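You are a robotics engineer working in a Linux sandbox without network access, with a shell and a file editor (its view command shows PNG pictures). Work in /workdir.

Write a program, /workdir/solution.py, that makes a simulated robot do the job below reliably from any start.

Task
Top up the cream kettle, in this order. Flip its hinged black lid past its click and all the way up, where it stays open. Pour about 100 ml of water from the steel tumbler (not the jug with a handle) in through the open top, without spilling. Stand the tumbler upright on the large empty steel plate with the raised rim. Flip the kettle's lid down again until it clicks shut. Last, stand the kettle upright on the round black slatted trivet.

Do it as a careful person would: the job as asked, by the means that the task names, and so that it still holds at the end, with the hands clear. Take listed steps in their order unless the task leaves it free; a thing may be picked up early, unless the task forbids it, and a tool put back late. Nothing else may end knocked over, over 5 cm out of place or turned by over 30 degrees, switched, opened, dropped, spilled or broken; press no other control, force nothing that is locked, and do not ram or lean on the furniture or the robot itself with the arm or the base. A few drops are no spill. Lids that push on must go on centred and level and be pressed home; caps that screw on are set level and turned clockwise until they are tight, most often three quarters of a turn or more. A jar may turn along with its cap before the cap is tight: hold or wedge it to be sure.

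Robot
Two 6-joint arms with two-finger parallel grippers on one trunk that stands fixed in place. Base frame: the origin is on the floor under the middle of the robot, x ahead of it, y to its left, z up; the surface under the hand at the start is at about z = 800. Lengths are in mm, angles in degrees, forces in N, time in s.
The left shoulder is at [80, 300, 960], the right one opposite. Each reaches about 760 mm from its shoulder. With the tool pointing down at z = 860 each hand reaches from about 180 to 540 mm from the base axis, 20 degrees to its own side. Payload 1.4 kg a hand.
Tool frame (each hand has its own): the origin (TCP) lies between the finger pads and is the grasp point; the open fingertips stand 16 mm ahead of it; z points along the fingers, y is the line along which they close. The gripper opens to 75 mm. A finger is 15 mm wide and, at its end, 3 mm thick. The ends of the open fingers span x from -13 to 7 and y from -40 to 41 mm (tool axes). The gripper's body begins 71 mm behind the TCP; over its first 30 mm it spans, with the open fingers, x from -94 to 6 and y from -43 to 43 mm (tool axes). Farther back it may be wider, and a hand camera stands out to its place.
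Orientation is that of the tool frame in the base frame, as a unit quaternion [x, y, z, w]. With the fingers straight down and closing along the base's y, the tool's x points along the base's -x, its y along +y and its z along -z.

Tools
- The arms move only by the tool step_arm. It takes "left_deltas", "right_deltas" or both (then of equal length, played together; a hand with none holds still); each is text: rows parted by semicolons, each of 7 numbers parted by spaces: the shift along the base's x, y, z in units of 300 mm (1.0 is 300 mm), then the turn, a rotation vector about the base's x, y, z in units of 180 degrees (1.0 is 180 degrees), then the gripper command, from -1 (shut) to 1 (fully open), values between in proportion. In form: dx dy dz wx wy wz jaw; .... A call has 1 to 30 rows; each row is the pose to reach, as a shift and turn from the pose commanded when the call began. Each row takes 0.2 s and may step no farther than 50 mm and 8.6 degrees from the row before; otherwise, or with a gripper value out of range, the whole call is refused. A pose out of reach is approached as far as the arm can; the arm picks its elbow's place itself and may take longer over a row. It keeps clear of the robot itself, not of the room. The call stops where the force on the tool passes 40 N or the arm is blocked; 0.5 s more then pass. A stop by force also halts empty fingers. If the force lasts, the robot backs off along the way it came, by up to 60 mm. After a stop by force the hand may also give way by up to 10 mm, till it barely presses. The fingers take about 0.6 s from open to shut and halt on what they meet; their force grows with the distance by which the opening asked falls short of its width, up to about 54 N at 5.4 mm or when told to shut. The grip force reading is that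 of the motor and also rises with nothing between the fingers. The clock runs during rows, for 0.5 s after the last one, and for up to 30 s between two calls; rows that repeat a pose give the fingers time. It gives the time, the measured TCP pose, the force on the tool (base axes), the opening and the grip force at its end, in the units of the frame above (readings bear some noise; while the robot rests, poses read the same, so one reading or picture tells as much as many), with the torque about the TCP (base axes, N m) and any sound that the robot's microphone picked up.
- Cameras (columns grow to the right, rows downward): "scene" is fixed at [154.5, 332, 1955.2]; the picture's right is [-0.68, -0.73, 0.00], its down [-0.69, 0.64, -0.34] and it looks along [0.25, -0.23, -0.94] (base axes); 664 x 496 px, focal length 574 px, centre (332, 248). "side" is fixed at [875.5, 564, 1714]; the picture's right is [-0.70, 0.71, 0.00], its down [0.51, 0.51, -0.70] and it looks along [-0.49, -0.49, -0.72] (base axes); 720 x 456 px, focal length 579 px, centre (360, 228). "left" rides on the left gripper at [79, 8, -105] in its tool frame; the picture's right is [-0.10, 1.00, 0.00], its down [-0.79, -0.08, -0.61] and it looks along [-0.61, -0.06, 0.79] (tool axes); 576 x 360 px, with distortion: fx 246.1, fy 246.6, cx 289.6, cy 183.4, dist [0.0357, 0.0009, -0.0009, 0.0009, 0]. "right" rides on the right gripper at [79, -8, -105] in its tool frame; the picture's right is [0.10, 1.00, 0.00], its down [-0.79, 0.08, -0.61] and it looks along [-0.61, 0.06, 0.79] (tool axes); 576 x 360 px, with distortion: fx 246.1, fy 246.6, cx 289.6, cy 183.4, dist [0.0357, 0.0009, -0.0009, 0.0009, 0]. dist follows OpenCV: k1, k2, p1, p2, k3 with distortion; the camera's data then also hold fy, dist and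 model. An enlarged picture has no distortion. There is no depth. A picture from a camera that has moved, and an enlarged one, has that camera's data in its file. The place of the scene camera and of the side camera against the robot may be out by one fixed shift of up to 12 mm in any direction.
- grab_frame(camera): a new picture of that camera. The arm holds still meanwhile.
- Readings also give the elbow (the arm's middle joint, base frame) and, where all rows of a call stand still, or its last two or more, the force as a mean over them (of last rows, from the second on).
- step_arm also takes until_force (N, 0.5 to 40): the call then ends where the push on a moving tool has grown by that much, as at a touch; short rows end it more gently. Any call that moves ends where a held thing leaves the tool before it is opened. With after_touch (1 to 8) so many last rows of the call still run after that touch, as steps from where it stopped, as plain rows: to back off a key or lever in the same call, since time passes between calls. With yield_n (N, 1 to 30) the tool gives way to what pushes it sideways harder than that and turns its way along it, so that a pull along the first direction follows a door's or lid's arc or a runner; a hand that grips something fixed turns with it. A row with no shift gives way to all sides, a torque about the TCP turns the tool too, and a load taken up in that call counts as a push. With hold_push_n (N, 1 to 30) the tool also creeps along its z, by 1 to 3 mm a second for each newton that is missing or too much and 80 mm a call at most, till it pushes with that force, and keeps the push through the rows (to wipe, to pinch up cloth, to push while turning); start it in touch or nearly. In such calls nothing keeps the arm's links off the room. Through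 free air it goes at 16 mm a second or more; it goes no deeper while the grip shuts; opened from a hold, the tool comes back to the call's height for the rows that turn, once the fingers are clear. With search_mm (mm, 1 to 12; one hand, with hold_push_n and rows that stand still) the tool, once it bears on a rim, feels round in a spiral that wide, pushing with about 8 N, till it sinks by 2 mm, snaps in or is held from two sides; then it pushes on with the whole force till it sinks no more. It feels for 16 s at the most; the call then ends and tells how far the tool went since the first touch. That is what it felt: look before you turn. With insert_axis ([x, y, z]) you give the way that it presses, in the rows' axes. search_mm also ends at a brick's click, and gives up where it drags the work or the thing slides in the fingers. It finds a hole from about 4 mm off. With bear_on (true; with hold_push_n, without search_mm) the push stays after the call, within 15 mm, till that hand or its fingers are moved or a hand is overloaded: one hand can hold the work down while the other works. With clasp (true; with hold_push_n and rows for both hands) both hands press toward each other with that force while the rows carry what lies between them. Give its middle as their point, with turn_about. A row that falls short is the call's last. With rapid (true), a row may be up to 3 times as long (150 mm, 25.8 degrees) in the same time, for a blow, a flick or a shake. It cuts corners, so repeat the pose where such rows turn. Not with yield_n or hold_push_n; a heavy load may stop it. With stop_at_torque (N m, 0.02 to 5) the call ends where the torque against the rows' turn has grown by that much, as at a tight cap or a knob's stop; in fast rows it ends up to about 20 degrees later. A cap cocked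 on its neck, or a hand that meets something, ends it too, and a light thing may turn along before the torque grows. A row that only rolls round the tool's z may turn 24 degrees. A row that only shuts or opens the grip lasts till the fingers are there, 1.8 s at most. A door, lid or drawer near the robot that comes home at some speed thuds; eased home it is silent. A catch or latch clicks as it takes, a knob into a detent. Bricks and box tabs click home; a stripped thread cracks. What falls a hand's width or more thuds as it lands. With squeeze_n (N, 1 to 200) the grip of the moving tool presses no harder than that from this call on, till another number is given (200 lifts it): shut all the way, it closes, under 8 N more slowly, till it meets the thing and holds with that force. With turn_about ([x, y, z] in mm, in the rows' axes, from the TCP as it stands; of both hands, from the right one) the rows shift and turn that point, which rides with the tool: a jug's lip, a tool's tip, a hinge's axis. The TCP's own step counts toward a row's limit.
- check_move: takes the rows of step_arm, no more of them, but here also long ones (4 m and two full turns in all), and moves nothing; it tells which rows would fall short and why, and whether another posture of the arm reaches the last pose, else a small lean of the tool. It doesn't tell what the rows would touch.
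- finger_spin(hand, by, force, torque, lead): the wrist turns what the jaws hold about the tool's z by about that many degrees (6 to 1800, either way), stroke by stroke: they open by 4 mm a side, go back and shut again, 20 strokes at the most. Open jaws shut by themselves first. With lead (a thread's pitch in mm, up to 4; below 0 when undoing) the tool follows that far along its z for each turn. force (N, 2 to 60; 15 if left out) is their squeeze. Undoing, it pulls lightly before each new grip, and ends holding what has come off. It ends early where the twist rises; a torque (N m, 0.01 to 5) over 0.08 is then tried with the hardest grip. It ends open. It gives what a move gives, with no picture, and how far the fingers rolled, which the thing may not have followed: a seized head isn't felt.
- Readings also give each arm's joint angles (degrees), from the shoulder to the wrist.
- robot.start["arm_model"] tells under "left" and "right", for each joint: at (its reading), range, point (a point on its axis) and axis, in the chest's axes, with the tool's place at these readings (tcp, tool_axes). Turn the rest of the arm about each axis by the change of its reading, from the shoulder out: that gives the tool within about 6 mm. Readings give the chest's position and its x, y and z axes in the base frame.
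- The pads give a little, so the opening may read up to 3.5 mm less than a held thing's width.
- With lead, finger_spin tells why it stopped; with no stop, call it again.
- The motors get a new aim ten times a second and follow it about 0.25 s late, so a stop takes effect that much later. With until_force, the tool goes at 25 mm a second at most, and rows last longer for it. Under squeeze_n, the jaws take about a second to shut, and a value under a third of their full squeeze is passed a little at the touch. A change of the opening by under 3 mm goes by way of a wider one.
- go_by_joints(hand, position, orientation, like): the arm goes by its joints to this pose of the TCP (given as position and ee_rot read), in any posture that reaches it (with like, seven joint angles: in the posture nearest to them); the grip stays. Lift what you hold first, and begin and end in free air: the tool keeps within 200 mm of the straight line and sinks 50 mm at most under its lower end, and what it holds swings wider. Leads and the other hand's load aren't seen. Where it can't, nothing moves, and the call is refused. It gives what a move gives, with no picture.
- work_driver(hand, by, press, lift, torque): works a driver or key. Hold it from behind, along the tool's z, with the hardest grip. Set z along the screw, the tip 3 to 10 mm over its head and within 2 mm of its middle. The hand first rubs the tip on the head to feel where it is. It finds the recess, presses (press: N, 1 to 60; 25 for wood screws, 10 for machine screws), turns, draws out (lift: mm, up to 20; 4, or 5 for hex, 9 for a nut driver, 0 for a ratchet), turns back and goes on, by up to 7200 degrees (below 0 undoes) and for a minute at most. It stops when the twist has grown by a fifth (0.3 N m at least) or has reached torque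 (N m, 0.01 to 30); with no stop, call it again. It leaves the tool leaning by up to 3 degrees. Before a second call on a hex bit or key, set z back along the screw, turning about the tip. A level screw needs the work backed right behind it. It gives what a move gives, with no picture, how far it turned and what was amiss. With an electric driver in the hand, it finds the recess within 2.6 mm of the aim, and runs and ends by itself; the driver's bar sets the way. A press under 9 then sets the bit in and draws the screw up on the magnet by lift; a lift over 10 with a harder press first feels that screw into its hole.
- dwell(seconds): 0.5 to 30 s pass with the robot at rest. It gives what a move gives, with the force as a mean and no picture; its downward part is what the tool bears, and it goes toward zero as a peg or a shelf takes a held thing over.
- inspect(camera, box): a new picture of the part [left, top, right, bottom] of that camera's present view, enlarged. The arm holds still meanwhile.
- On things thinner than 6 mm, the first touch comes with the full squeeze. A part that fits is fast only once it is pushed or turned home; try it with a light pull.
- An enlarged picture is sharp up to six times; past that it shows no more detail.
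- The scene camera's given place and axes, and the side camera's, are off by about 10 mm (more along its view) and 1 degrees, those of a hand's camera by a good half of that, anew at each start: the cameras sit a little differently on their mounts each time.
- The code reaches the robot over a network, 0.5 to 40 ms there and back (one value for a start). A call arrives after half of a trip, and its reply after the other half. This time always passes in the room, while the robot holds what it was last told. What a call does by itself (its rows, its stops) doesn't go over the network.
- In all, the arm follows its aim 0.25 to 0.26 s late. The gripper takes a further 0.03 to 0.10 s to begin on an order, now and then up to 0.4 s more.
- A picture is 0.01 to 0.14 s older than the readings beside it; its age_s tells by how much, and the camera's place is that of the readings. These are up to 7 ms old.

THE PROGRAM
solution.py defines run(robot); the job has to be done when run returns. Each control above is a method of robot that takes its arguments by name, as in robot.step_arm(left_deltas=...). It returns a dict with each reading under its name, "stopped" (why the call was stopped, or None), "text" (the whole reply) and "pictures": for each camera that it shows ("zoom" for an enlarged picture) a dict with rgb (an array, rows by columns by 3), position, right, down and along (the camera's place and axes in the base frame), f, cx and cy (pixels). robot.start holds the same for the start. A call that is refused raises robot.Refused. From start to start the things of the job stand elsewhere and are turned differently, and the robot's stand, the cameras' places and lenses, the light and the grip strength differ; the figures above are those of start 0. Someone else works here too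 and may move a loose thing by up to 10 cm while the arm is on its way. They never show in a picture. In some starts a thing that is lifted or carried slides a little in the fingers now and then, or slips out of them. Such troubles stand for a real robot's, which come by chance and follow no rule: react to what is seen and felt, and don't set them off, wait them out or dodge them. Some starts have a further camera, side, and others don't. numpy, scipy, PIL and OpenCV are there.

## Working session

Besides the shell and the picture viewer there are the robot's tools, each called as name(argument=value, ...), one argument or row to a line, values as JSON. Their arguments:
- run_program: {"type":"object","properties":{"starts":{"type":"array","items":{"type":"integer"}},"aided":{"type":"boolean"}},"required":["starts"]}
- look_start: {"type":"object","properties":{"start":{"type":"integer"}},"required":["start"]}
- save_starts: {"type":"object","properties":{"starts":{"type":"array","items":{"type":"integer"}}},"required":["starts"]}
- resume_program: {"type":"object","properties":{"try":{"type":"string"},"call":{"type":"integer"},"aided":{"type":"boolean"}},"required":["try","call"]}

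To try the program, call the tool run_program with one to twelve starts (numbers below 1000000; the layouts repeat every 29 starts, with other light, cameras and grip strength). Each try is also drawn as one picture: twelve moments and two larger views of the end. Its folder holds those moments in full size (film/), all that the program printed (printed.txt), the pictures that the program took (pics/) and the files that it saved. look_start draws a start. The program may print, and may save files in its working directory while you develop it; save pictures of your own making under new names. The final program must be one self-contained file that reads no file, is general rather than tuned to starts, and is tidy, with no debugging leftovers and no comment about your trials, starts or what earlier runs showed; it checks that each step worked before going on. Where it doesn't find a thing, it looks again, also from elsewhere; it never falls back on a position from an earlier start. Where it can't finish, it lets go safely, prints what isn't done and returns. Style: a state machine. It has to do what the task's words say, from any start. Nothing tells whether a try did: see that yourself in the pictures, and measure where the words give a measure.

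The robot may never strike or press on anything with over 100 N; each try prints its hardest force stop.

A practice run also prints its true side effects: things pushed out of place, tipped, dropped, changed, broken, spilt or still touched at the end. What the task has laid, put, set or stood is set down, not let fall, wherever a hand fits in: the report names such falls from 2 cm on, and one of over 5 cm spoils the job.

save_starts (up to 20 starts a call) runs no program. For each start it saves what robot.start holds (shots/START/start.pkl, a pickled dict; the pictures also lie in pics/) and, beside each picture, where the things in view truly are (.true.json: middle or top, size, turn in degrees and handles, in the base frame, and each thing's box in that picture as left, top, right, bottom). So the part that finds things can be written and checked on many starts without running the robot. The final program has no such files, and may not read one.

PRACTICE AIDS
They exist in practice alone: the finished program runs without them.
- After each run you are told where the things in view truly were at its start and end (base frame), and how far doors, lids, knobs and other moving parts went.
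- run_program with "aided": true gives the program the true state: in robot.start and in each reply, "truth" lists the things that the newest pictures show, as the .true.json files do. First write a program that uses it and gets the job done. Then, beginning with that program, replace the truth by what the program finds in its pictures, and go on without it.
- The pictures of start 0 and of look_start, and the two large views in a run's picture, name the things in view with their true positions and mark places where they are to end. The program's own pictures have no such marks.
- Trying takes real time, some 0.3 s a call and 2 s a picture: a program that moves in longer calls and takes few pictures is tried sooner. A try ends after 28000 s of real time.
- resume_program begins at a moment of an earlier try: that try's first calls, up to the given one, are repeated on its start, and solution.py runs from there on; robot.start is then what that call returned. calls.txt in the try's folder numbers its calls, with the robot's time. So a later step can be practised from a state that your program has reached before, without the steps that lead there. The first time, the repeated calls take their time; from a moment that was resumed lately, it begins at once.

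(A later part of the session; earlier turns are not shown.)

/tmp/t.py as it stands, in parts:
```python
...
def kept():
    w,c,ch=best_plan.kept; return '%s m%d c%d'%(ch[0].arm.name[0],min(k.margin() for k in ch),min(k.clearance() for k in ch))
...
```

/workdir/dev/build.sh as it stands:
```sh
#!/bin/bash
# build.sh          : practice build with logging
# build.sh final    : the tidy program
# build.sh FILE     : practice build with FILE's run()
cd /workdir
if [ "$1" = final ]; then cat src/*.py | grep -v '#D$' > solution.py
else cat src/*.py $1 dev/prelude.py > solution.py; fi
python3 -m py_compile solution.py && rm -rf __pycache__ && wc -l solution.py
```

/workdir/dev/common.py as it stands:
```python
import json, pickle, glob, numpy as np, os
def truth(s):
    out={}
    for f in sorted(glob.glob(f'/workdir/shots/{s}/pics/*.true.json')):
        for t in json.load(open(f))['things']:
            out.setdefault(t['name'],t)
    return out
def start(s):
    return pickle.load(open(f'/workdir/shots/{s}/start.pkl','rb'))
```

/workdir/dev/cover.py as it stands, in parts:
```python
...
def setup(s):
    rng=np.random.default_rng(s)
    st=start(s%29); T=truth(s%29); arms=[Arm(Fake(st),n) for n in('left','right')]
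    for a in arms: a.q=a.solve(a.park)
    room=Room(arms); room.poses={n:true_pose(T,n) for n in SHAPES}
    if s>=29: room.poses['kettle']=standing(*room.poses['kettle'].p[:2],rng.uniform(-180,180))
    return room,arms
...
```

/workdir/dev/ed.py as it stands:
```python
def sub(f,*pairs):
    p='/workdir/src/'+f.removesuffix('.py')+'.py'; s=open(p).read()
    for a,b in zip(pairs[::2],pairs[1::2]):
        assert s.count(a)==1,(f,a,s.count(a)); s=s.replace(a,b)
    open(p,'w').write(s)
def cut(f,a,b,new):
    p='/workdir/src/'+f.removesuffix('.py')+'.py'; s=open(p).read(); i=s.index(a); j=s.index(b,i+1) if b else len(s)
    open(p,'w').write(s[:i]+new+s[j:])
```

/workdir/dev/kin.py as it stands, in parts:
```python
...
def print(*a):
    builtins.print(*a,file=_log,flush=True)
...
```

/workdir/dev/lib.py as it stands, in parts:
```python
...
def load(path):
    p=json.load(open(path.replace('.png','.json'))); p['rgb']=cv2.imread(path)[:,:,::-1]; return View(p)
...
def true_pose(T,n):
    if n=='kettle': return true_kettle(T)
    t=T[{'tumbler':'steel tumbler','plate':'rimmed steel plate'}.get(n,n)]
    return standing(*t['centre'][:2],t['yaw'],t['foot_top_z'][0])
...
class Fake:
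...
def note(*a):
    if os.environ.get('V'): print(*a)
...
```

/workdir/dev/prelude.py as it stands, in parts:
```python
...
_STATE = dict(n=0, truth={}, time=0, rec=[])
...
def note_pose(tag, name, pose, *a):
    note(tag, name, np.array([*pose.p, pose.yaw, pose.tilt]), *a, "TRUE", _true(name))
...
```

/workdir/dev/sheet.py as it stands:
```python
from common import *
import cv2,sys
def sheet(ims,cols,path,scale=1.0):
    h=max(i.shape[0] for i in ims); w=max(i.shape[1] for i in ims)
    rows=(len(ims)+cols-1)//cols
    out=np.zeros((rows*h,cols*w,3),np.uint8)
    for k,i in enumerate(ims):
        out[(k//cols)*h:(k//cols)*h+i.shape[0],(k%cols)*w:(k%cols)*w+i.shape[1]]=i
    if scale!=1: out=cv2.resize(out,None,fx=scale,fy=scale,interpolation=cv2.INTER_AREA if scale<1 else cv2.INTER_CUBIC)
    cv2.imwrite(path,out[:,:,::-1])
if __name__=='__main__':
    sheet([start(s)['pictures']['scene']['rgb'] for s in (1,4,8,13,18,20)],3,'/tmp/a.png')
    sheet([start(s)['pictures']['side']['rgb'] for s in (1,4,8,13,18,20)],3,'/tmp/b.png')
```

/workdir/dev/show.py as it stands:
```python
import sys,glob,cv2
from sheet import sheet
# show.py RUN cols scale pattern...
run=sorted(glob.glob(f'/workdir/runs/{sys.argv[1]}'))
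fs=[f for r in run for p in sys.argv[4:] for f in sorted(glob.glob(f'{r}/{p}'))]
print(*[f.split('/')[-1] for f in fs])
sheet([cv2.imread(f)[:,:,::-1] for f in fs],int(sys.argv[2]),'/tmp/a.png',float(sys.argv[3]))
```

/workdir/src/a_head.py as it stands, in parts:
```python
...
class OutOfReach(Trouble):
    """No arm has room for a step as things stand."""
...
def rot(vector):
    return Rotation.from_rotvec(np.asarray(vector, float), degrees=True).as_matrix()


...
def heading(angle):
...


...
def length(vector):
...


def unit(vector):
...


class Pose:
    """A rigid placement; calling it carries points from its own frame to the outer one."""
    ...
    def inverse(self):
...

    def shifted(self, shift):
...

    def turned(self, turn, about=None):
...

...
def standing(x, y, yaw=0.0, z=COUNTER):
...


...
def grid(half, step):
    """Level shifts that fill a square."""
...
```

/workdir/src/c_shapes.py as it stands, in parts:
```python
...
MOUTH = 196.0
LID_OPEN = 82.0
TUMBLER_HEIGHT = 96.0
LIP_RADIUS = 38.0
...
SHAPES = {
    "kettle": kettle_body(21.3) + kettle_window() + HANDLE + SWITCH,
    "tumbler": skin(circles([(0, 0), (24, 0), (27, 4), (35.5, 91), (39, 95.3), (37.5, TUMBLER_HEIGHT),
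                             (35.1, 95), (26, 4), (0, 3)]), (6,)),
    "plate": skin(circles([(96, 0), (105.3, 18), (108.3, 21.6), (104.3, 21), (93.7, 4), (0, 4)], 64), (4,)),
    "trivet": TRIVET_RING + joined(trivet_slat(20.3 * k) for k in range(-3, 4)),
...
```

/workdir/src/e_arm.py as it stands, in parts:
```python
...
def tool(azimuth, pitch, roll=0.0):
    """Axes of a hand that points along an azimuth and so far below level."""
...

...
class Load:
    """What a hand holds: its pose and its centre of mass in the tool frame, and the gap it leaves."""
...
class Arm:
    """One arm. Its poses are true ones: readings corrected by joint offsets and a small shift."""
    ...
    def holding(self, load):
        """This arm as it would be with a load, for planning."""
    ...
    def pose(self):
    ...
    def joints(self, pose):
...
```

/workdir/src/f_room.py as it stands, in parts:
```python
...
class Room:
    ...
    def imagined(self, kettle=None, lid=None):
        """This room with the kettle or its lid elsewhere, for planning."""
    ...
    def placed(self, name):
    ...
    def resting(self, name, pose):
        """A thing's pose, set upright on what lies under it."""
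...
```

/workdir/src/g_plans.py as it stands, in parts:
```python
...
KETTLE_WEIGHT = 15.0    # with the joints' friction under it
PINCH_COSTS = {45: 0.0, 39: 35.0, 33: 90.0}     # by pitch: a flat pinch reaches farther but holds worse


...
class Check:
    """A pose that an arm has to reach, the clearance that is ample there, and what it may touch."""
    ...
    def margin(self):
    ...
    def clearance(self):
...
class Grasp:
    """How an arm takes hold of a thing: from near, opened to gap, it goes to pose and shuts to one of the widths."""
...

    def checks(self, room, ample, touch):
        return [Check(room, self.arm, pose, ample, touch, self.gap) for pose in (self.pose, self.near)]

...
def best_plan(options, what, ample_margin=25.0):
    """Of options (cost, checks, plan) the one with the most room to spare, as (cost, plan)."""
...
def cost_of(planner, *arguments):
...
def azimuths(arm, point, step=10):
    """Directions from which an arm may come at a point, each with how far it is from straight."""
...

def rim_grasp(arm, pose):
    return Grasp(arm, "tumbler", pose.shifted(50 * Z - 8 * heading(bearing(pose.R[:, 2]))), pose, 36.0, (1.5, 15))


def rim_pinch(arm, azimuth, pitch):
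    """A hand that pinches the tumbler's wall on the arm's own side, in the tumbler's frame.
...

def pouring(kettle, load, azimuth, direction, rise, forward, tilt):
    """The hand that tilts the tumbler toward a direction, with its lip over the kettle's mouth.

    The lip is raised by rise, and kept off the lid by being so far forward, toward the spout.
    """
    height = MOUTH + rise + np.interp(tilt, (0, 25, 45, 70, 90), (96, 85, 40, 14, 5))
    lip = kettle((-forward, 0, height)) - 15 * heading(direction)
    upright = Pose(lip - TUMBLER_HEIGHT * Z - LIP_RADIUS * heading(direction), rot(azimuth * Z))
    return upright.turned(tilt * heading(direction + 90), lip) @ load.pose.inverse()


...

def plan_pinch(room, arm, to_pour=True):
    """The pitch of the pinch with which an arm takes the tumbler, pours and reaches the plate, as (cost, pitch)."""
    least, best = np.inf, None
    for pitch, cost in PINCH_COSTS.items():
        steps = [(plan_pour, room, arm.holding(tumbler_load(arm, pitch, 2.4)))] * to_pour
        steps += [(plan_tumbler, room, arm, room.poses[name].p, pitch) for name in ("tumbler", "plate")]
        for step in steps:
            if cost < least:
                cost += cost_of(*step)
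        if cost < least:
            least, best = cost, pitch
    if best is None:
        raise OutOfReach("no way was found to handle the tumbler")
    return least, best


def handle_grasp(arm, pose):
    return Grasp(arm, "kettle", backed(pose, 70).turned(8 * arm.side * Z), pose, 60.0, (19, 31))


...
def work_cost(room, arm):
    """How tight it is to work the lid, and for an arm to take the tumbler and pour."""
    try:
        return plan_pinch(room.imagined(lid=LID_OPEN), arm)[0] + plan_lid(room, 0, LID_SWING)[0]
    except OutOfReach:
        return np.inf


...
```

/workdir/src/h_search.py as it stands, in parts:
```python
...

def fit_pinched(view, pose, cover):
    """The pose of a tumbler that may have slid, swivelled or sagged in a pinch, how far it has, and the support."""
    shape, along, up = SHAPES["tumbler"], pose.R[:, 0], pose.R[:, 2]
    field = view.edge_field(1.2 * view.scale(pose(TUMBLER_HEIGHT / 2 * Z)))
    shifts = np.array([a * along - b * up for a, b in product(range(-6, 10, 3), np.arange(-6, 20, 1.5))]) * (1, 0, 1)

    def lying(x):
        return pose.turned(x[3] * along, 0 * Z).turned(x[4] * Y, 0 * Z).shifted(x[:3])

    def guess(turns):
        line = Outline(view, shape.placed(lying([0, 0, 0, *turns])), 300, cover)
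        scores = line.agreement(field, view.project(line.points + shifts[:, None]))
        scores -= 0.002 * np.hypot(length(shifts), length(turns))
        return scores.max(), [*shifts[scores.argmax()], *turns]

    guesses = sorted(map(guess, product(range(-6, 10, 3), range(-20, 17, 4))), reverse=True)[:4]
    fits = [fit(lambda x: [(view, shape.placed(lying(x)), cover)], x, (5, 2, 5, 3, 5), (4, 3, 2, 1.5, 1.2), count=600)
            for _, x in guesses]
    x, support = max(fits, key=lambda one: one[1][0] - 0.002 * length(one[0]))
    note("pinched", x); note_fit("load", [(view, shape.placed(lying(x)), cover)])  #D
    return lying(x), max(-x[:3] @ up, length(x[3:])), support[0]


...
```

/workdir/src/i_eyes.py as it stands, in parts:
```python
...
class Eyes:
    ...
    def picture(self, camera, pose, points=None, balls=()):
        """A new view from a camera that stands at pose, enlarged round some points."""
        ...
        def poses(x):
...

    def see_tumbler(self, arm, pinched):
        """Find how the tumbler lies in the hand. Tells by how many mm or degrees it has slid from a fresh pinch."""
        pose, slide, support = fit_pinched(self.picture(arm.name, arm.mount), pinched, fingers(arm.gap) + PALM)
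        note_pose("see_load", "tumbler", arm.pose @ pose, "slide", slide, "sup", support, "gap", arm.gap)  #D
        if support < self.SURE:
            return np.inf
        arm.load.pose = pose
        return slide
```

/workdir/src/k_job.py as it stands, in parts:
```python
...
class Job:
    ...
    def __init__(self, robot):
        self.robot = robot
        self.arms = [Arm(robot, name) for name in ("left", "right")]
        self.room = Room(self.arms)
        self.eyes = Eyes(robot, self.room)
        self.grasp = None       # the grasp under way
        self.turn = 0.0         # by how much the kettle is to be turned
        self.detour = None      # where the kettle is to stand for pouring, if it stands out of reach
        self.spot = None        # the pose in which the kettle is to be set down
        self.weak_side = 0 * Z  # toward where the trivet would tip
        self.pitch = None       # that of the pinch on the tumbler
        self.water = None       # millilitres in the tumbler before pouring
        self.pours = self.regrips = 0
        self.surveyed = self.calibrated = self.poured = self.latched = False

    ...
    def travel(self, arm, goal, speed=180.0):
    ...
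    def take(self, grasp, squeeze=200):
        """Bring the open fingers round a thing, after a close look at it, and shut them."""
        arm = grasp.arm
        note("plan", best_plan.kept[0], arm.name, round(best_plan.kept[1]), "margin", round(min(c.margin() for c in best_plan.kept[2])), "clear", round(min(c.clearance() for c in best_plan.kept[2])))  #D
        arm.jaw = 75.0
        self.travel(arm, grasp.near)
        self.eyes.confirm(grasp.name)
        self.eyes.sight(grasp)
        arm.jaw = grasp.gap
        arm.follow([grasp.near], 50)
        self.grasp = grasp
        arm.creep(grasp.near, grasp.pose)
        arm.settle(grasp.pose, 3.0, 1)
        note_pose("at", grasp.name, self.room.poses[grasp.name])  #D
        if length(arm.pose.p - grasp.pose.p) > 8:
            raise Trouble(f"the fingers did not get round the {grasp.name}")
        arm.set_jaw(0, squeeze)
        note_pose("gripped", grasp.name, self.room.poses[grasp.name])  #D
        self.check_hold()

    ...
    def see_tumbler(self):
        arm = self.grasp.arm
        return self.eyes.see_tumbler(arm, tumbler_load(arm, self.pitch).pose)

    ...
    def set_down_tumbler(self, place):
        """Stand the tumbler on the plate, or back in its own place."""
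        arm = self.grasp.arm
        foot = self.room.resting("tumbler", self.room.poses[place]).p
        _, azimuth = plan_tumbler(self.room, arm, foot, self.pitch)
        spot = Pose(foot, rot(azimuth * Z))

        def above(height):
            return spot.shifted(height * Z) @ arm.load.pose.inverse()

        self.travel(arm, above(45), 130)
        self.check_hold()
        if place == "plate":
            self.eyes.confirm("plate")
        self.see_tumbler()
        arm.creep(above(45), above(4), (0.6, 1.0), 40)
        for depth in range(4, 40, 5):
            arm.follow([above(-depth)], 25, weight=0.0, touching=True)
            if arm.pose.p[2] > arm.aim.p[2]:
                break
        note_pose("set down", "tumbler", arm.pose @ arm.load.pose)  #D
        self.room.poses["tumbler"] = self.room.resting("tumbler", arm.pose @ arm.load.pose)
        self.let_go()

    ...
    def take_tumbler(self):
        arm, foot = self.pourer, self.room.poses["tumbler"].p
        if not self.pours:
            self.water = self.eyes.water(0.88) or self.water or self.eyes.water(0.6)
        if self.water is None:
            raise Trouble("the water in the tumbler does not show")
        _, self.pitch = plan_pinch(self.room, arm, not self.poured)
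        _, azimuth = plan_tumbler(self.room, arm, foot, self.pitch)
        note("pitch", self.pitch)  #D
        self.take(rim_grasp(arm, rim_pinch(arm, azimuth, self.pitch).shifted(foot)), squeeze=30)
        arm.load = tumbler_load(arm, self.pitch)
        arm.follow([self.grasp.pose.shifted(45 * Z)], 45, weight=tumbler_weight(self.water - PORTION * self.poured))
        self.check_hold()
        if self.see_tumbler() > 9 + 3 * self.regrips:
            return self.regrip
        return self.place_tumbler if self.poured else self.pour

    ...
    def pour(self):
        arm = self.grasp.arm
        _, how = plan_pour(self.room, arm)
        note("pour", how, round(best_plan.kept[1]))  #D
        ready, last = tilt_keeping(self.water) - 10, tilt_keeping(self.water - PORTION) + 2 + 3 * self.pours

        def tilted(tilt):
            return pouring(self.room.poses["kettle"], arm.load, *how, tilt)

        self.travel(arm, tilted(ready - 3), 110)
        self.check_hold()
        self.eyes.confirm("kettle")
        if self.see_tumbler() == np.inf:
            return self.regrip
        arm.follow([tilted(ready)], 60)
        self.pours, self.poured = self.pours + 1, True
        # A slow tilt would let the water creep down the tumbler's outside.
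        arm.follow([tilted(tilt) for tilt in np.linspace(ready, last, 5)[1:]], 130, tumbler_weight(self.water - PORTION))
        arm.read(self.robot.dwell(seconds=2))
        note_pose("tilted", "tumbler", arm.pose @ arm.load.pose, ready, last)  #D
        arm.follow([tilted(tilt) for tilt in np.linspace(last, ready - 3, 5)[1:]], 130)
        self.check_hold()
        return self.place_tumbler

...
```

```bash
cd /workdir/dev; cat > /tmp/b2.py <<'E'
from lib import *
from scipy.optimize import minimize
st=start(0); arm=Arm(Fake(st),'left'); rarm=Arm(Fake(st),'right'); m=st['arm_model']['left']; print({k:v.get('range') for k,v in m.items() if isinstance(v,dict)} if isinstance(m,dict) else m)
print(sorted((int(length((true_pose(truth(s),'kettle').p-arm.base)[:2])),int(length((true_pose(truth(s),'kettle').p-rarm.base)[:2]))) for s in range(29)))
def pour(K,ld,az,d,tilt):
    lip=K((0,0,MOUTH+np.interp(tilt,(35,45,70),(62,50,32))))-20*heading(d)
    up=Pose(lip-TUMBLER_HEIGHT*Z-LIP_RADIUS*heading(d),rot(az*Z))
    return up.turned(tilt*heading(d+90),lip)@ld.pose.inverse()
for pitch,h in ((20,62),(30,55),(40,45),(55,35)):
  grip=Pose((4,0,h),tool(0,pitch,180)); held=grip.inverse(); ld=Load('tumbler',held,held(38*Z),63,0); a=arm.holding(ld); row=[]
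  for dist in (520,560,600,640,680):
    K=standing(60+dist,300)
    f=lambda x:-min(a.margin(pour(K,ld,x[0],x[0]+x[1],t)) for t in(35,70))
    x=min(product(range(-10,180,10),range(-170,180,20)),key=f); r=minimize(f,x,method='Nelder-Mead')
    row.append(f'{dist}: {-r.fun:.0f} {r.x.round()}')
  print(pitch,h,row)
E
./py /tmp/b2.py
```

```text
{}
[(504, 503), (508, 484), (533, 500), (533, 507), (533, 538), (534, 473), (536, 482), (537, 571), (539, 560), (539, 600), (540, 552), (551, 531), (554, 506), (556, 523), (565, 528), (567, 505), (576, 484), (577, 528), (579, 493), (582, 601), (588, 558), (595, 520), (607, 495), (608, 576), (621, 509), (650, 621), (651, 520), (677, 601), (686, 531)]
20 62 ['520: 25 [61. 57.]', '560: 17 [55. 56.]', '600: 9 [49. 57.]', '640: 0 [42. 59.]', '680: -3 [  72. -129.]']
30 55 ['520: 25 [62. 63.]', '560: 17 [56. 63.]', '600: 8 [49. 65.]', '640: -0 [40. 68.]', '680: -11 [30. 50.]']
40 45 ['520: 24 [63. 68.]', '560: 16 [56. 69.]', '600: 7 [48. 72.]', '640: -3 [38. 77.]', '680: -11 [30. 50.]']
55 35 ['520: 22 [66. 77.]', '560: 13 [57. 80.]', '600: 2 [46. 86.]', '640: -11 [30. 70.]', '680: -11 [40. 30.]']
```

```bash
cd /workdir; cp -r src /tmp/src_036; cd dev; cat cover.py | head -14; ./py - <<'E'
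from ed import *
sub('g_plans','''PINCH_COSTS = {45: 0.0, 39: 35.0, 33: 90.0}     # by pitch: a flat pinch reaches farther but holds worse
''','')
cut('g_plans','def rim_grasp(','def pouring(','''def body_grasp(arm):
    """The grasp round the tumbler's body, in the tumbler's frame, whose x points away from the arm.

    The rim is wider than the jaws open. Only the fingers' straight edges fit under it, so the hand
    comes from the side, with its camera on top.
    """
    pose = Pose(R=rot(-75 * arm.side * Z)) @ Pose((4, 0, 53), tool(0, 44, 180))
    return Grasp(arm, "tumbler", pose.shifted(25 * Z - 62 * heading(-75 * arm.side)), pose, 75.0, (55, 73))


def rim_grasp(arm, pitch):
    """The like that pinches the tumbler's wall. It reaches farther, but holds less surely."""
    height, roll = 104.0 - 0.46 * pitch, 22.0 - 0.25 * pitch
    pose = Pose((1.0, 33.0 * arm.side, height), rot(-roll * arm.side * X) @ tool(0, pitch))
    return Grasp(arm, "tumbler", pose.shifted(50 * Z - 8 * X), pose, 36.0, (3, 15))


def tumbler_load(hold, weight=0.0):
    held = hold.pose.shifted(Z).inverse()
    return Load("tumbler", held, held(38 * Z), np.mean(hold.widths), weight)


def plan_tumbler(room, hold, foot):
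    """The frame in which the tumbler is taken from a place with a hold, or set down there."""
    def options():
        for azimuth, aside in azimuths(hold.arm, foot, 8):
            spot = Pose(foot, rot(azimuth * Z))
            checks = hold.placed(spot).checks(room, 20, ("tumbler", "plate", "counter"))
            yield 0.1 * aside + 0.3 * max(abs(azimuth) - 25, 0), checks, spot

    return best_plan(options(), "reach the tumbler's place")


''')
sub('g_plans','''    def checks(self, room, ample, touch):''','''    def placed(self, frame):
        return replace(self, near=frame @ self.near, pose=frame @ self.pose)

    def checks(self, room, ample, touch):''')
cut('g_plans','def plan_pinch(','def handle_grasp(','''def plan_hold(room, arm, to_pour=True):
    """The hold with which an arm takes the tumbler, pours and reaches the plate, as (cost, hold)."""
    least, best = np.inf, None
    for cost, hold in ((0, body_grasp(arm)), (200, rim_grasp(arm, 45)), (235, rim_grasp(arm, 39)), (290, rim_grasp(arm, 33))):
        steps = [(plan_tumbler, room, hold, room.poses[name].p) for name in ("tumbler", "plate")]
        for step in [(plan_pour, room, arm.holding(tumbler_load(hold, 2.4)))] * to_pour + steps:
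            if cost < least:
                cost += cost_of(*step)
        if cost < least:
            least, best = cost, hold
    if best is None:
        raise OutOfReach("no way was found to handle the tumbler")
    return least, best


''')
sub('g_plans','return plan_pinch(room.imagined','return plan_hold(room.imagined')
sub('h_search','''def fit_pinched(view, pose, cover):
    """The pose of a tumbler that may have slid, swivelled or sagged in a pinch, how far it has, and the support."""
    shape, along, up = SHAPES["tumbler"], pose.R[:, 0], pose.R[:, 2]''','''def fit_held(view, pose, cover):
    """The pose of a tumbler that may have slid, swivelled or sagged in the fingers, how far it has, and the support."""
    shape, along, up = SHAPES["tumbler"], unit(np.cross(Y, pose.R[:, 2])), pose.R[:, 2]''')
sub('i_eyes','fit_pinched(self.picture(arm.name, arm.mount), pinched,','fit_held(self.picture(arm.name, arm.mount), fresh,','def see_tumbler(self, arm, pinched):','def see_tumbler(self, arm, fresh):','slid from a fresh pinch','slid from a fresh grip')
sub('k_job','''        self.pitch = None       # that of the pinch on the tumbler''','''        self.hold = None        # the grasp of the tumbler, in its own frame''',
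'''        arm = self.grasp.arm
        return self.eyes.see_tumbler(arm, tumbler_load(arm, self.pitch).pose)''','''        return self.eyes.see_tumbler(self.hold.arm, tumbler_load(self.hold).pose)''',
'''        foot = self.room.resting("tumbler", self.room.poses[place]).p
        _, azimuth = plan_tumbler(self.room, arm, foot, self.pitch)
        spot = Pose(foot, rot(azimuth * Z))
''','''        _, spot = plan_tumbler(self.room, self.hold, self.room.resting("tumbler", self.room.poses[place]).p)
''',
'''        _, self.pitch = plan_pinch(self.room, arm, not self.poured)
        _, azimuth = plan_tumbler(self.room, arm, foot, self.pitch)
        note("pitch", self.pitch)  #D
        self.take(rim_grasp(arm, rim_pinch(arm, azimuth, self.pitch).shifted(foot)), squeeze=30)
        arm.load = tumbler_load(arm, self.pitch)
''','''        _, self.hold = plan_hold(self.room, arm, not self.poured)
        note("hold", self.hold.gap)  #D
        self.take(self.hold.placed(plan_tumbler(self.room, self.hold, foot)[1]), squeeze=30)
        arm.load = tumbler_load(self.hold)
''')
E
cat > /tmp/pp.py <<'E'
from lib import *
from cover import setup
def show(f,*a):
    try: c,p=f(*a); k=best_plan.kept[2]; return f'{c:.0f}/m{min(x.margin() for x in k):.0f}/c{min(x.clearance() for x in k):.0f}',p
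    except OutOfReach: return 'X',None
for s in range(29):
    room,arms=setup(s); K=room.poses['kettle']; arm=arms[0]; h=body_grasp(arm)
    r=room.imagined(standing(*K.p[:2],-80),LID_OPEN)
    a,pa=show(plan_tumbler,r,h,r.poses['tumbler'].p); b,pb=show(plan_tumbler,r,h,r.poses['plate'].p+5*Z); c,pc=show(plan_pour,r,arm.holding(tumbler_load(h,2.4)))
    print(s,'%.0f'%length(K.p[:2]-arm.base[:2]),a,pa and round(pa.yaw),b,pb and round(pb.yaw),c,pc and [round(x) for x in pc])
E
./py /tmp/pp.py
```

```text
from lib import *
def setup(s):
    rng=np.random.default_rng(s)
    st=start(s%29); T=truth(s%29); arms=[Arm(Fake(st),n) for n in('left','right')]
    for a in arms: a.q=a.solve(a.park)
    room=Room(arms); room.poses={n:true_pose(T,n) for n in SHAPES}
    if s>=29: room.poses['kettle']=standing(*room.poses['kettle'].p[:2],rng.uniform(-180,180))
    return room,arms
if __name__=='__main__':
  for s in map(int,sys.argv[1:]):
    room,arms=setup(s); K=room.poses['kettle']; t0=time.time()
    print(s,K.p[:2],' '.join('%d:%.0f'%(y,work_cost(room,standing(*K.p[:2],y),arms[0])) for y in range(-160,80,15)).replace('inf','-'),'%.0fs'%(time.time()-t0))
0 556 0/m25/c20 -25 8/m25/c14 11 53/m11/c20 [-16, -166, 22, 18]
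1 677 17/m15/c34 -17 12/m20/c14 12 X None
2 536 25/m29/c10 -14 8/m25/c14 11 32/m15/c21 [-20, -155, 22, 18]
3 539 3/m20/c20 -12 12/m21/c14 26 42/m13/c21 [-7, -157, 22, 18]
4 554 20/m22/c12 -5 14/m19/c14 22 47/m12/c19 [-18, -168, 22, 18]
5 652 6/m19/c23 -20 10/m23/c14 9 X None
6 608 31/m20/c10 -13 11/m22/c14 10 X None
7 589 20/m24/c11 -11 11/m22/c14 17 X None
8 607 30/m19/c10 -14 9/m24/c14 3 X None
9 568 9/m18/c24 -7 11/m21/c14 21 83/m4/c23 [-9, -144, 22, 18]
10 651 9/m20/c15 -17 14/m19/c15 13 X None
11 541 9/m24/c14 -17 10/m22/c15 21 42/m13/c21 [-12, -162, 22, 18]
12 576 15/m23/c13 -14 8/m25/c14 1 85/m4/c23 [-11, -146, 22, 18]
13 579 1/m24/c50 -20 10/m22/c14 23 85/m4/c23 [-11, -146, 22, 18]
14 577 18/m24/c12 -10 11/m21/c14 17 84/m4/c23 [-7, -142, 22, 18]
15 533 22/m22/c11 -12 12/m21/c14 12 30/m15/c22 [-17, -152, 22, 18]
16 551 6/m19/c50 -4 19/m18/c14 34 45/m13/c20 [-15, -165, 22, 18]
17 566 9/m21/c15 -16 17/m18/c14 13 82/m4/c23 [-6, -141, 22, 18]
18 534 7/m27/c15 3 9/m22/c14 22 31/m15/c22 [-18, -153, 22, 18]
19 508 3/m21/c34 -8 13/m20/c14 27 21/m16/c27 [-19, -139, 22, 18]
20 686 X None 16/m18/c15 3 X None
21 596 12/m17/c34 -15 14/m19/c14 13 X None
22 582 23/m23/c11 -3 11/m22/c14 26 X None
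23 504 37/m19/c9 -5 10/m22/c14 17 19/m17/c27 [-17, -137, 22, 18]
24 539 6/m19/c31 -7 8/m24/c14 16 41/m12/c23 [-11, -146, 22, 18]
25 538 18/m20/c13 -9 15/m18/c15 21 38/m13/c23 [-10, -145, 22, 18]
26 533 19/m24/c11 -20 9/m23/c14 5 29/m15/c23 [-14, -149, 22, 18]
27 622 23/m20/c12 -14 15/m19/c14 12 X None
28 534 0/m25/c35 -24 8/m25/c14 18 32/m15/c21 [-21, -156, 22, 18]
```

```bash
cd /workdir/dev; cat > /tmp/b3.py <<'E'
from lib import *
from scipy.optimize import minimize
st=start(0); arm=Arm(Fake(st),'left')
def pour(K,ld,az,d,tilt,H,back):
    lip=K((0,0,MOUTH+H))-back*heading(d)
    up=Pose(lip-TUMBLER_HEIGHT*Z-LIP_RADIUS*heading(d),rot(az*Z))
    return up.turned(tilt*heading(d+90),lip)@ld.pose.inverse()
for w in (2.4,):
 ld=tumbler_load(body_grasp(arm),w); a=arm.holding(ld)
 for tilt,H,back in ((30,96,15),(30,60,40),(35,70,20),(35,50,40),(43,55,22),(43,42,35),(70,32,15)):
  row=[]
  for dist in (580,620,650):
    K=standing(60+dist,300)
    f=lambda x:-a.margin(pour(K,ld,x[0],x[0]-x[1],tilt,H,back))
    x=min(product(range(-40,80,10),range(30,200,15)),key=f); r=minimize(f,x,method='Nelder-Mead',bounds=((-90,90),(30,195)))
    row.append(f'{dist}: {-r.fun:.0f} {r.x.round()}')
    if dist==620: q=a.joints(pour(K,ld,r.x[0],r.x[0]-r.x[1],tilt,H,back))
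  print(tilt,H,back,*row,q.round())
E
./py /tmp/b3.py; ./py -c "
from lib import *
m=start(0)['arm_model']['left']; print([j['range'] for k,v in m.items() if isinstance(v,list) and isinstance(v[0],dict) for j in v])"
```

```text
30 96 15 580: 3 [ 26. 156.] 620: -7 [ 37. 161.] 650: -12 [-34. 160.] [  12.   60.   19.   53.   18. -125.]
30 60 40 580: 5 [ 29. 142.] 620: -5 [ 39. 147.] 650: -12 [-41. 148.] [  14.   61.   20.   56.   14. -123.]
35 70 20 580: 9 [ 23. 152.] 620: -0 [ 33. 156.] 650: -12 [-43. 151.] [  13.   59.   25.   47.   18. -118.]
35 50 40 580: 9 [ 26. 145.] 620: -1 [ 36. 149.] 650: -12 [-46. 150.] [  14.   59.   25.   50.   13. -118.]
43 55 22 580: 16 [ 19. 150.] 620: 7 [ 29. 154.] 650: -0 [ 37. 159.] [  13.   56.   33.   40.   16. -111.]
43 42 35 580: 16 [ 21. 147.] 620: 7 [ 31. 151.] 650: -1 [ 39. 156.] [  13.   57.   33.   41.   13. -111.]
70 32 15 580: 37 [  6. 142.] 620: 30 [ 16. 146.] 650: 24 [ 25. 150.] [ 10.  45.  56.  16.   9. -88.]
[]
```

```bash
cd /workdir/dev; ./py - <<'E'
from ed import *
cut('g_plans','def pouring(','def plan_hold(','''def pouring(kettle, arm, azimuth, direction, rise, forward, tilt):
    """The hand that tilts the tumbler toward a direction, with its lip over the kettle's mouth.

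    The lip is raised by rise, and kept off the lid by being so far forward, toward the spout.
    At a small tilt the arm reaches less far, so the lip begins over the mouth's near side.
    """
    height = MOUTH + rise + np.interp(tilt, (0, 25, 45, 70, 90), (96, 85, 40, 14, 5))
    outward = (kettle.p - arm.base) * (1, 1, 0)
    nearer = np.clip(length(outward) - 530, 0, 55) * np.interp(tilt, (32, 55), (1, 0))
    lip = kettle((-forward, 0, height)) - 15 * heading(direction) - nearer * unit(outward)
    upright = Pose(lip - TUMBLER_HEIGHT * Z - LIP_RADIUS * heading(direction), rot(azimuth * Z))
    return upright.turned(tilt * heading(direction + 90), lip) @ arm.load.pose.inverse()


def plan_pour(room, arm):
    """Azimuth, direction, rise and forward for pouring."""
    kettle = room.poses["kettle"]

    def options():
        for (azimuth, aside), way, rise, forward in product(azimuths(arm, kettle.p), range(90, 171, 10),
                                                            (22, 37), (5, 18)):
            plan = azimuth, azimuth - way * arm.side, rise, forward
            checks = [Check(room, arm, pouring(kettle, arm, *plan, tilt), 27) for tilt in (32, 70, 55, 42)]
            yield 0.05 * aside + 0.1 * abs(way - 140) + 0.4 * (rise - 22) + 0.3 * (forward - 5), checks, plan

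    return best_plan(options(), "pour", 16.0)


''')
sub('k_job','pouring(self.room.poses["kettle"], arm.load, *how, tilt)','pouring(self.room.poses["kettle"], arm, *how, tilt)',
'''self.travel(arm, tilted(ready - 3), 110)''','''self.travel(arm, tilted(ready - 1), 110)''','np.linspace(last, ready - 3, 5)','np.linspace(last, ready, 5)')
E
./py /tmp/pp.py | sort -k2 -n | cut -d' ' -f1,2,7- | paste - - 
```

```text
23 504 7/m17/c27 [-17, -137, 22, 18]	19 508 7/m17/c27 [-19, -139, 22, 18]
15 533 8/m16/c23 [-17, -147, 22, 18]	26 533 7/m16/c24 [-14, -144, 22, 18]
18 534 8/m16/c23 [-18, -148, 22, 18]	28 534 8/m16/c23 [-21, -151, 22, 18]
2 536 8/m16/c23 [-20, -150, 22, 18]	25 538 7/m16/c24 [-10, -140, 22, 18]
24 539 7/m16/c24 [-11, -141, 22, 18]	3 539 7/m16/c25 [-7, -137, 22, 18]
11 541 7/m16/c24 [-12, -142, 22, 18]	16 551 8/m16/c24 [-15, -145, 22, 18]
4 554 8/m16/c23 [-18, -148, 22, 18]	0 556 8/m16/c23 [-16, -146, 22, 18]
17 566 8/m16/c23 [-16, -146, 22, 18]	9 568 8/m16/c23 [-19, -149, 22, 18]
12 576 8/m16/c23 [-21, -151, 22, 18]	14 577 8/m16/c23 [-17, -147, 22, 18]
13 579 8/m16/c23 [-21, -151, 22, 18]	22 582 7/m16/c25 [-9, -139, 22, 18]
7 589 7/m16/c24 [-14, -144, 22, 18]	21 596 13/m12/c23 [-18, -148, 22, 18]
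8 607 17/m13/c20 [-22, -162, 22, 18]	6 608 15/m13/c20 [-13, -163, 22, 18]
27 622 40/m10/c15 [-21, -181, 22, 18]	10 651 77/m3/c21 [-1, -151, 22, 18]
5 652 X None	1 677 X None
20 686 X None	
```

```bash
cd /workdir/dev; ./py - <<'E'
from ed import *
sub('k_job','''        note_pose("gripped", grasp.name, self.room.poses[grasp.name])  #D
''','''        note_pose("gripped", grasp.name, self.room.poses[grasp.name]); grasp.name == "tumbler" and note_shot(self, "grip", arm)  #D
''','''arm.pose @ arm.load.pose, ready, last)  #D''','''arm.pose @ arm.load.pose, ready, last); note_shot(self, "pour", arm)  #D''',
'''note_pose("set down", "tumbler", arm.pose @ arm.load.pose)  #D''','''note_pose("set down", "tumbler", arm.pose @ arm.load.pose); note_shot(self, "down", arm)  #D''')
E
cat >> prelude.py <<'E'
def note_shot(job, tag, arm):
    if not _STATE["truth"]: return
    cam = "side" if "side" in job.eyes.frames else "scene"
    v = job.eyes.picture(cam, job.eyes.frames[cam].pose, arm.pose.p + grid(110, 110))
    cv2.imwrite(f"f{_STATE['n']:03d}_shot_{tag}.png", (255 * (v.rgb / 255.) ** 0.7).astype(np.uint8)[:, :, ::-1])
E
./build.sh
```

```text
1990 solution.py
```

run_program(
  starts=[61,80],
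  aided=true,
)

```text
start 61: the program ran to its end; ended at 420 s after 194 calls; force stops 0; side effects: none; picture: runs/037_start61/film.png
truly, at the start (base frame, mm): kettle lid middle [540.0, 58.0, 999.0], turned to -0.0 degrees (shut 0.0, open 82.0); steel tumbler middle [507.0, 206.0, 848.0], turned -96.0 degrees; kettle middle [512.0, 54.0, 898.0], turned -172.0 degrees; rimmed steel plate middle [504.0, 445.0, 811.0], turned -1.0 degrees; trivet middle [527.0, -187.0, 809.0], turned 3.0 degrees; kettle switch middle [474.0, 146.0, 822.0], turned to -0.0 degrees (shut 0.0, open 14.0); kitchen scale tare button middle [679.0, -270.0, 819.0], slid to -0.0 (shut 0.0, open 2.0); spoon middle [682.0, 345.0, 809.0], turned -88.0 degrees; school tiffin box lid middle [735.0, 175.0, 852.0], turned -90.0 degrees; school tiffin box middle [735.0, 175.0, 828.0], turned -90.0 degrees; kitchen scale middle [765.0, -215.0, 809.0], turned -90.0 degrees; noodle saucepan middle [749.0, 432.0, 846.0], turned -87.0 degrees; fork middle [798.0, 315.0, 811.0], turned -90.0 degrees
truly, at the end (base frame, mm): kettle lid middle [524.0, -184.0, 1017.0], turned to -0.0 degrees (shut 0.0, open 82.0); steel tumbler middle [502.0, 442.0, 852.0], turned -69.0 degrees; kettle middle [538.0, -208.0, 916.0], turned -57.0 degrees; rimmed steel plate middle [504.0, 445.0, 811.0], turned -1.0 degrees; trivet middle [527.0, -187.0, 809.0], turned 3.0 degrees; kettle switch middle [470.0, -280.0, 840.0], turned to 0.0 degrees (shut 0.0, open 14.0)
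truly, parts that move: kettle lid turns from 0 (shut) to 82 (open) degrees: -0 at the start, -0 to 82 on the way, -0 at the end; kettle switch turns from 0 (shut) to 14 (open) degrees: -0 at the start, -0 to -0 on the way, 0 at the end; kitchen scale tare button slides from 0 (shut) to 2 (open) mm: -0 at the start, -0 to -0 on the way, -0 at the end; blender speed dial turns from 0 (shut) to 120 (open) degrees: 0 at the start, 0 to 0 on the way, 0 at the end; left grocery cupboard door turns from 0 (shut) to 108 (open) degrees: 0 at the start, 0 to 0 on the way, 0 at the end
The kettle is topped up and stands on the trivet; the tumbler stands on the plate.

start 80: the program ran to its end; ended at 916 s after 306 calls; force stops 0; side effects: none; picture: runs/037_start80/film.png
truly, at the start (base frame, mm): kettle lid middle [571.0, 17.0, 999.0], turned to -0.0 degrees (shut 0.0, open 82.0); steel tumbler middle [495.0, 219.0, 848.0], turned -126.0 degrees; kettle middle [570.0, -11.0, 898.0], turned -90.0 degrees; rimmed steel plate middle [498.0, 439.0, 811.0], turned 28.0 degrees; trivet middle [530.0, -210.0, 809.0], turned -90.0 degrees; kettle switch middle [473.0, -35.0, 822.0], turned to -0.0 degrees (shut 0.0, open 14.0); kitchen scale tare button middle [679.0, -270.0, 819.0], slid to -0.0 (shut 0.0, open 2.0); spoon middle [682.0, 345.0, 809.0], turned -88.0 degrees; school tiffin box lid middle [735.0, 175.0, 852.0], turned -90.0 degrees; school tiffin box middle [735.0, 175.0, 828.0], turned -90.0 degrees; kitchen scale middle [765.0, -215.0, 809.0], turned -90.0 degrees; noodle saucepan middle [749.0, 432.0, 846.0], turned -87.0 degrees; fork middle [798.0, 315.0, 811.0], turned -90.0 degrees
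truly, at the end (base frame, mm): kettle lid middle [406.0, -292.0, 1009.0], turned to -0.0 degrees (shut 0.0, open 82.0); steel tumbler middle [496.0, 437.0, 852.0], turned -100.0 degrees; kettle middle [405.0, -302.0, 904.0], turned -135.0 degrees; rimmed steel plate middle [498.0, 439.0, 811.0], turned 28.0 degrees; trivet middle [530.0, -210.0, 809.0], turned -90.0 degrees; kettle switch middle [336.0, -242.0, 819.0], turned to -0.0 degrees (shut 0.0, open 14.0)
truly, parts that move: kettle lid turns from 0 (shut) to 82 (open) degrees: -0 at the start, -0 to 82 on the way, -0 at the end; kettle switch turns from 0 (shut) to 14 (open) degrees: -0 at the start, -0 to -0 on the way, -0 at the end; kitchen scale tare button slides from 0 (shut) to 2 (open) mm: -0 at the start, -0 to -0 on the way, -0 at the end; blender speed dial turns from 0 (shut) to 120 (open) degrees: 0 at the start, 0 to 0 on the way, 0 at the end; left grocery cupboard door turns from 0 (shut) to 108 (open) degrees: 0 at the start, 0 to 0 on the way, 0 at the end
carry_kettle: the kettle does not show
assess: the kettle is not found standing anywhere
assess: the kettle is not found standing anywhere
assess: the kettle is not found standing anywhere
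assess: the kettle is not found standing anywhere
assess: the kettle is not found standing anywhere
assess: the kettle is not found standing anywhere
assess: the kettle is not found standing anywhere
assess: the kettle is not found standing anywhere
assess: the kettle is not found standing anywhere
assess: the kettle is not found standing anywhere
Not done:
```

```bash
cd /workdir; awk '/===== take_tumbler/{f=1} f{print; if(/===== assess/)exit}' runs/037_start80/log.txt | grep -vE "levels|measure" | sed -E 's/ +/ /g' | cut -c1-150; dev/lg 037_start61 "see_load|pinched|tilted|water|sight left tumb|gripped tumb|set down" 150;  awk '/===== take_kettle/{f=1} f{print; if(/===== assess/)exit}' runs/037_start80/log.txt | sed -E 's/ +/ /g' | cut -c1-170; cd dev; ./py show.py '037_start80' 3 0.75 'f*_shot_*.png' 'f057_sight0.png' 'f06*_load0.png'
```

```text
[54 127s] ===== take_tumbler
[55 127s] water 65.5 1.0 165.37
[55 127s] hold 75.0
[55 127s] plan reach the tumbler's place left 30 margin 23 clear 9
[56 140s] mv l [452.1 316.4 934.1] e [-31. 40.6 56.1] [ 7.1 -6.2 -6.9] F [-2.6 -2.3 0.5] gap 74.9 w 
[57 142s] mv l [482.7 278.2 878.1] e [-0.4 2.4 0.1] [ 0.1 -0.6 -0. ] F [-0.3 -0.2 2.2] gap 74.9 w 
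[59 142s] turned [86.9] 0.87 [-0.7 -0.3 0.5]
[59 142s] sight left tumbler [3.7 1.5 0. ] [86.9]
[60 145s] mv l [483.3 274.7 878.2] e [ 0.3 -1.1 0.2] [-0. 0. -0.1] F [-5.1 -2.1 0.2] gap 74.9 w 
[61 146s] mv l [489.3 252.4 868.9] e [0.8 0.8 0.9] [-0.1 -0.3 -0.2] F [-0.9 1.1 0.7] gap 74.9 w 
[62 148s] mv l [491.8 229.4 857.8] e [-1.3 -0.9 -1.4] [-0.2 0.2 0.2] F [-1.8 0.6 1. ] gap 74.9 w 
[63 149s] mv l [497.7 214.5 854.8] e [ 1.2 -0.7 1.8] [-0.1 0.1 0.3] F [-0.3 0.6 1.2] gap 74.9 w 
[63 149s] at tumbler [495.6 219.1 800. -1.3 0. ] TRUE [ 495. 219. 800. -126. 0.]
[64 150s] mv l [497.9 214.4 853.3] e [ 1.5 -0.8 0.3] [-0.1 -0. 0.1] F [-0.5 0.1 1.4] gap 63.1 w 
[64 150s] gripped tumbler [495.6 219.1 800. -1.3 0. ] TRUE [ 495. 219. 800. -126. 1.]
[66 152s] mv l [494.7 214.8 892.4] e [-1.8 -0.4 -5.6] [-0. 1. -0.1] F [-1.5 0.1 -3.9] gap 63.1 w 2.45
[67 152s] pinched [-0.4 0.3 0.5 1.5 0.6]
[67 152s] see_load tumbler [491.3 217.7 837.8 -2.6 2.6] slide 1.66 sup 0.95 gap 63.1 TRUE [ 492. 219. 837. -127. 2.]
[67 152s] ===== pour
[67 152s] pour (np.float64(-8.731629030342056), np.float64(-158.73162903034205), 22, 18) 12
[68 157s] mv l [ 593.1 84.2 1085.1] e [ 3.5 -0.2 12.4] [-0.4 -1.9 -0.4] F [ 4.9 -0.4 0.9] gap 63.1 w 2.45
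[70 157s] pinched [-0.7 -0. 0.1 0.7 -0.3]
[70 157s] see_load tumbler [ 621.1 99.2 1040.5 -13.4 34. ] slide 0.8 sup 0.92 gap 63.1 TRUE [ 591. 91. 1007. -128. 34.]
[71 160s] mv l [ 588.2 84.9 1063. ] e [-2.3 1.3 -8.2] [0.4 1.2 0.2] F [-6.6 1.7 -5.5] gap 63.1 w 2.45
[72 163s] mv l [ 635. 59.6 1041.1] e [ 0.7 0.7 -11.7] [ 0.6 1.4 -0. ] F [ 3.6 0. -2.3] gap 62.7 w 1.45
[73 165s] tilted tumbler [ 680.1 81.9 1019.8 -33.9 65.6] 32.4 66.78 TRUE [ 638. 67. 971. -111. 65.]
[75 167s] mv l [ 592.7 81.1 1083.6] e [ 2.2 -2.5 12.5] [ 0.1 -1.8 0.4] F [ 8.7 -1.3 2.3] gap 62.7 w 1.45
[75 167s] ===== place_tumbler
[76 172s] mv l [498.6 435.6 907.6] e [-2.6 0.1 3. ] [-0.1 0.4 0.1] F [-2.8 -2.9 -1.4] gap 61.9 w 1.45
[78 172s] pinched [ 3. -0.4 -2.2 -0.3 0.5]
[78 172s] see_load tumbler [497.4 438.5 857.3 25.7 0.9] slide 0.55 sup 0.93 gap 61.9 TRUE [ 496. 435. 859. -100. 0.]
[79 174s] mv l [500.7 436.1 874.6] e [ 0.5 0.1 -1.1] [-0.1 -0.2 -0. ] F [-0.6 -0.2 0.7] gap 61.9 w 1.45
[80 176s] mv l [500.3 436.4 860.1] e [0.1 0.4 0.8] [ 0.2 -0.6 0. ] F [0.2 0.9 1. ] gap 61.9 w 1.45
[81 177s] mv l [499.5 436.3 852.4] e [-0.7 0.4 1.1] [ 0.1 -0.1 0. ] F [-2.4 -2.1 3.2] gap 61.9 w 0.0
[81 177s] set down tumbler [497.7 439.3 802.1 25.6 0.2] TRUE [ 497. 437. 804. -100. 0.]
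[83 178s] mv l [499.8 435.7 852. ] e [-0.4 -0.2 0.7] [ 0.1 -0.2 -0.1] F [-2.1 -3.2 2.1] gap 61.9 w 0.0
[84 179s] mv l [499.3 436.7 852.1] e [-0.2 0.4 -0.4] [ 0. -0. -0.1] F [ 0. -0.2 0. ] gap 74.9 w 
[85 180s] mv l [482. 453.7 857.6] e [-1.3 -1.8 -4.7] [-0.3 0.6 -0. ] F [-0.1 -1.7 -2.3] gap 74.9 w 
[86 182s] mv l [460.5 483.7 878.2] e [ 1.3 -0.1 0.7] [-0.1 0.1 -0.1] F [-3.1 -5.4 -0.6] gap 74.9 w 
[86 182s] let go tumbler [497.7 439.3 805. 25.6 0. ] TRUE [ 496. 437. 804. -100. 0.]
[86 182s] ===== check_pour
[87 189s] mv l [ 268.2 327.1 1065.4] e [ 23.2 27.1 -14.6] [-12.1 5.6 10.3] F [ 0. 1.2 -1.2] gap 74.9 w 
[88 192s] mv l [ 244.7 301. 1082.7] e [-0.3 1. 2.7] [ 0.1 0.3 -0.5] F [ 0.4 -1.1 1.8] gap 74.9 w 
[90 192s] water 34.5 0.98 74.32
[90 192s] ===== assess
## 037_start61
[91 240s] water 65.5 0.99 165.37
[95 253s] sight left tumbler [-2.5 1.8 -2.5] [84.9]
[100 262s] gripped tumbler [507.7 206.3 800. 0.5 0. ] TRUE [508. 206. 800. -96. 0.]
[103 264s] pinched [ 2.7 -0.2 0.5 -0.2 0.1]
[103 264s] see_load tumbler [507.6 204.1 841.3 -4.1 0.3] slide 0.24 sup 0.92 gap 63.4 TRUE [506. 206. 839. -96. 1.]
[106 269s] pinched [ 3.1 -0. -0.9 1.3 0.3]
[106 269s] see_load tumbler [ 591.3 134.6 1036.2 -11.5 30.1] slide 1.29 sup 0.9 gap 63.0 TRUE [ 572. 120. 1007. -98. 29.]
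[109 277s] tilted tumbler [ 617.2 143.3 1026.7 -29.4 66.4] 32.4 66.78 TRUE [581. 115. 973. -79. 65.]
[114 284s] pinched [ 3.3 -0.2 -0.5 1.2 0.8]
[114 284s] see_load tumbler [505. 444.2 849.4 25.9 0.6] slide 1.4 sup 0.94 gap 62.8 TRUE [504. 443. 847. -69. 2.]
[117 289s] set down tumbler [503.9 444.9 804.2 26. 0.3] TRUE [504. 443. 803. -69. 2.]
[126 303s] water 63.5 0.87 158.93
[133 258s] ===== take_kettle
[133 258s] plan carry the kettle right 121 margin 12 clear 26
[134 271s] mv r [ 581.6 -125. 981.5] e [ 0.9 -0.2 2.4] [ 0.5 -0.2 -0.6] F [-4.1 -1.4 1.3] gap 74.9 w 
[135 271s] measure kettle [564.3 10.7 800. -62.9 0. ] lid 0.0 sup 0.75 share 1.0 TRUE [564.1 10. 800. -63. 0. -0. ]
[136 271s] turned [74.1] 0.79 [ 0.1 -0.3 -1.6]
[136 271s] sight right kettle [ 0.5 -2.7 -3.2] [74.1]
[137 275s] mv r [ 580.4 -124.6 976.1] e [-0.3 0.2 -3. ] [-0.3 0.4 0.3] F [-2.9 0.8 1. ] gap 60.0 w 
[138 276s] mv r [ 595.3 -106.7 980.5] e [ 1.1 -6.5 1.4] [ 0. -0.3 -0.9] F [-5.9 -3. 1.8] gap 60.0 w 
[139 278s] mv r [604.6 -74.4 979. ] e [-1.5 4.5 -0.1] [0.1 0.1 0.5] F [-4. -1.5 0.9] gap 60.0 w 
[140 279s] mv r [614.9 -63.4 980.3] e [0.4 0. 1.2] [-0.1 -0. 0.2] F [-4. -1.2 1.8] gap 60.0 w 
[140 279s] at kettle [564.4 10.9 800. -62.9 0. ] TRUE [569.2 12.9 800. -57. 0. -0. ]
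[141 280s] mv r [615.1 -63.4 978.8] e [ 0.6 0.1 -0.2] [0.4 1. 0.2] F [-2.9 -1.5 1.9] gap 25.1 w 
[141 280s] gripped kettle [564.4 10.9 800. -62.9 0. ] TRUE [569.2 12.9 800. -57. 0. -0. ]
[142 280s] measure kettle [569. 13.3 800. -56.8 0. ] lid 0.0 sup 0.76 share 0.98 TRUE [569.2 12.9 800. -57. 0. -0. ]
[142 280s] ===== carry_kettle
[143 280s] measure trivet [ 530.4 -210.1 800. 90. 0. ] lid 0.0 sup 0.88 share 0.13 TRUE [ 530. -210. 800. -90. 0.]
[143 280s] miss [ -41.1 -218.3 18. ]
[144 283s] mv r [615.5 -64.6 979.7] e [ 1. -1.1 0.6] [0.8 1.5 0. ] F [ 2.9 1.2 -0.8] gap 25.1 w 0.0
[145 285s] mv r [615.9 -64.6 981.8] e [ 0.8 -1.2 3. ] [ 0.9 0.8 -0.2] F [-0.2 -0.1 -3.6] gap 24.7 w 5.0
[146 292s] mv r [ 569.2 -291.9 1048.1] e [ 4.9 -5.2 51.3] [ 0.2 -6.5 -1.7] F [-0.7 0.3 9.4] gap 27.7 w 3.0
[146 292s] hop kettle [ 555.8 -208.7 866.8 -65.6 6.5] gap 27.7 TRUE [ 561.1 -267.7 815. -63. 24. -0. ]
[147 292s] lean 2.17 0.05
[147 292s] measure kettle [ 533.6 -199.7 818.2 -71.5 2.2] lid 0.0 sup 0.39 share 0.98 TRUE [ 561.1 -267.7 815. -63. 24. -0. ]
[148 292s] candidate kettle 0.33
[149 292s] lean 3.78 0.08
[149 292s] measure kettle [711.2 195.2 800.5 98.8 3.8] lid 0.0 sup 0.4 share 0.87 TRUE [ 560.7 -266.9 815. -63. 24. -0. ]
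[149 292s] candidate kettle 0.33
[150 292s] lean 2.33 0.07
[150 292s] measure kettle [ 533.9 -199.6 818.2 -71.3 2.3] lid 0.0 sup 0.42 share 0.98 TRUE [ 560.6 -267. 815. -63. 24. -0. ]
[150 292s] candidate kettle 0.21
[151 292s] lean 3.99 0.02
[151 292s] measure kettle [506. 400.4 800. -36.9 0. ] lid 0.0 sup 0.33 share 0.99 TRUE [ 560.6 -267. 815. -63. 24. -0. ]
[151 292s] TROUBLE the kettle does not show
[151 292s] ===== recover
[152 314s] mv r [ 571.4 -294.4 1048.8] e [ 7.1 -7.7 51.9] [ 1.4 -5.4 -2.8] F [-1.1 0.6 0. ] gap 27.4 w 3.0
[153 315s] mv r [ 572.8 -300.6 1024.7] e [ 3.5 -8.7 -23.4] [ 2.5 6.5 -1.6] F [ 1.4 -1. -0.9] gap 60.8 w 
[154 316s] mv r [ 554.2 -313.9 1016. ] e [-0.9 8.4 -7.8] [-0.4 0.1 0.9] F [ 5.4 0.2 -6.7] gap 60.8 w 
[155 318s] mv r [ 525.9 -349.3 1016.2] e [-2.7 5.5 -6.2] [1.1 1.8 2. ] F [ 4.8 0.7 -7.8] gap 60.8 w 
[155 318s] let go kettle [ 527.8 -205. 818. -63.7 0. ] TRUE [ 524.8 -260.8 818. -88. 0. -0. ]
[155 318s] ===== assess
f065_shot_grip.png f074_shot_pour.png f082_shot_down.png f067_load0.png
```

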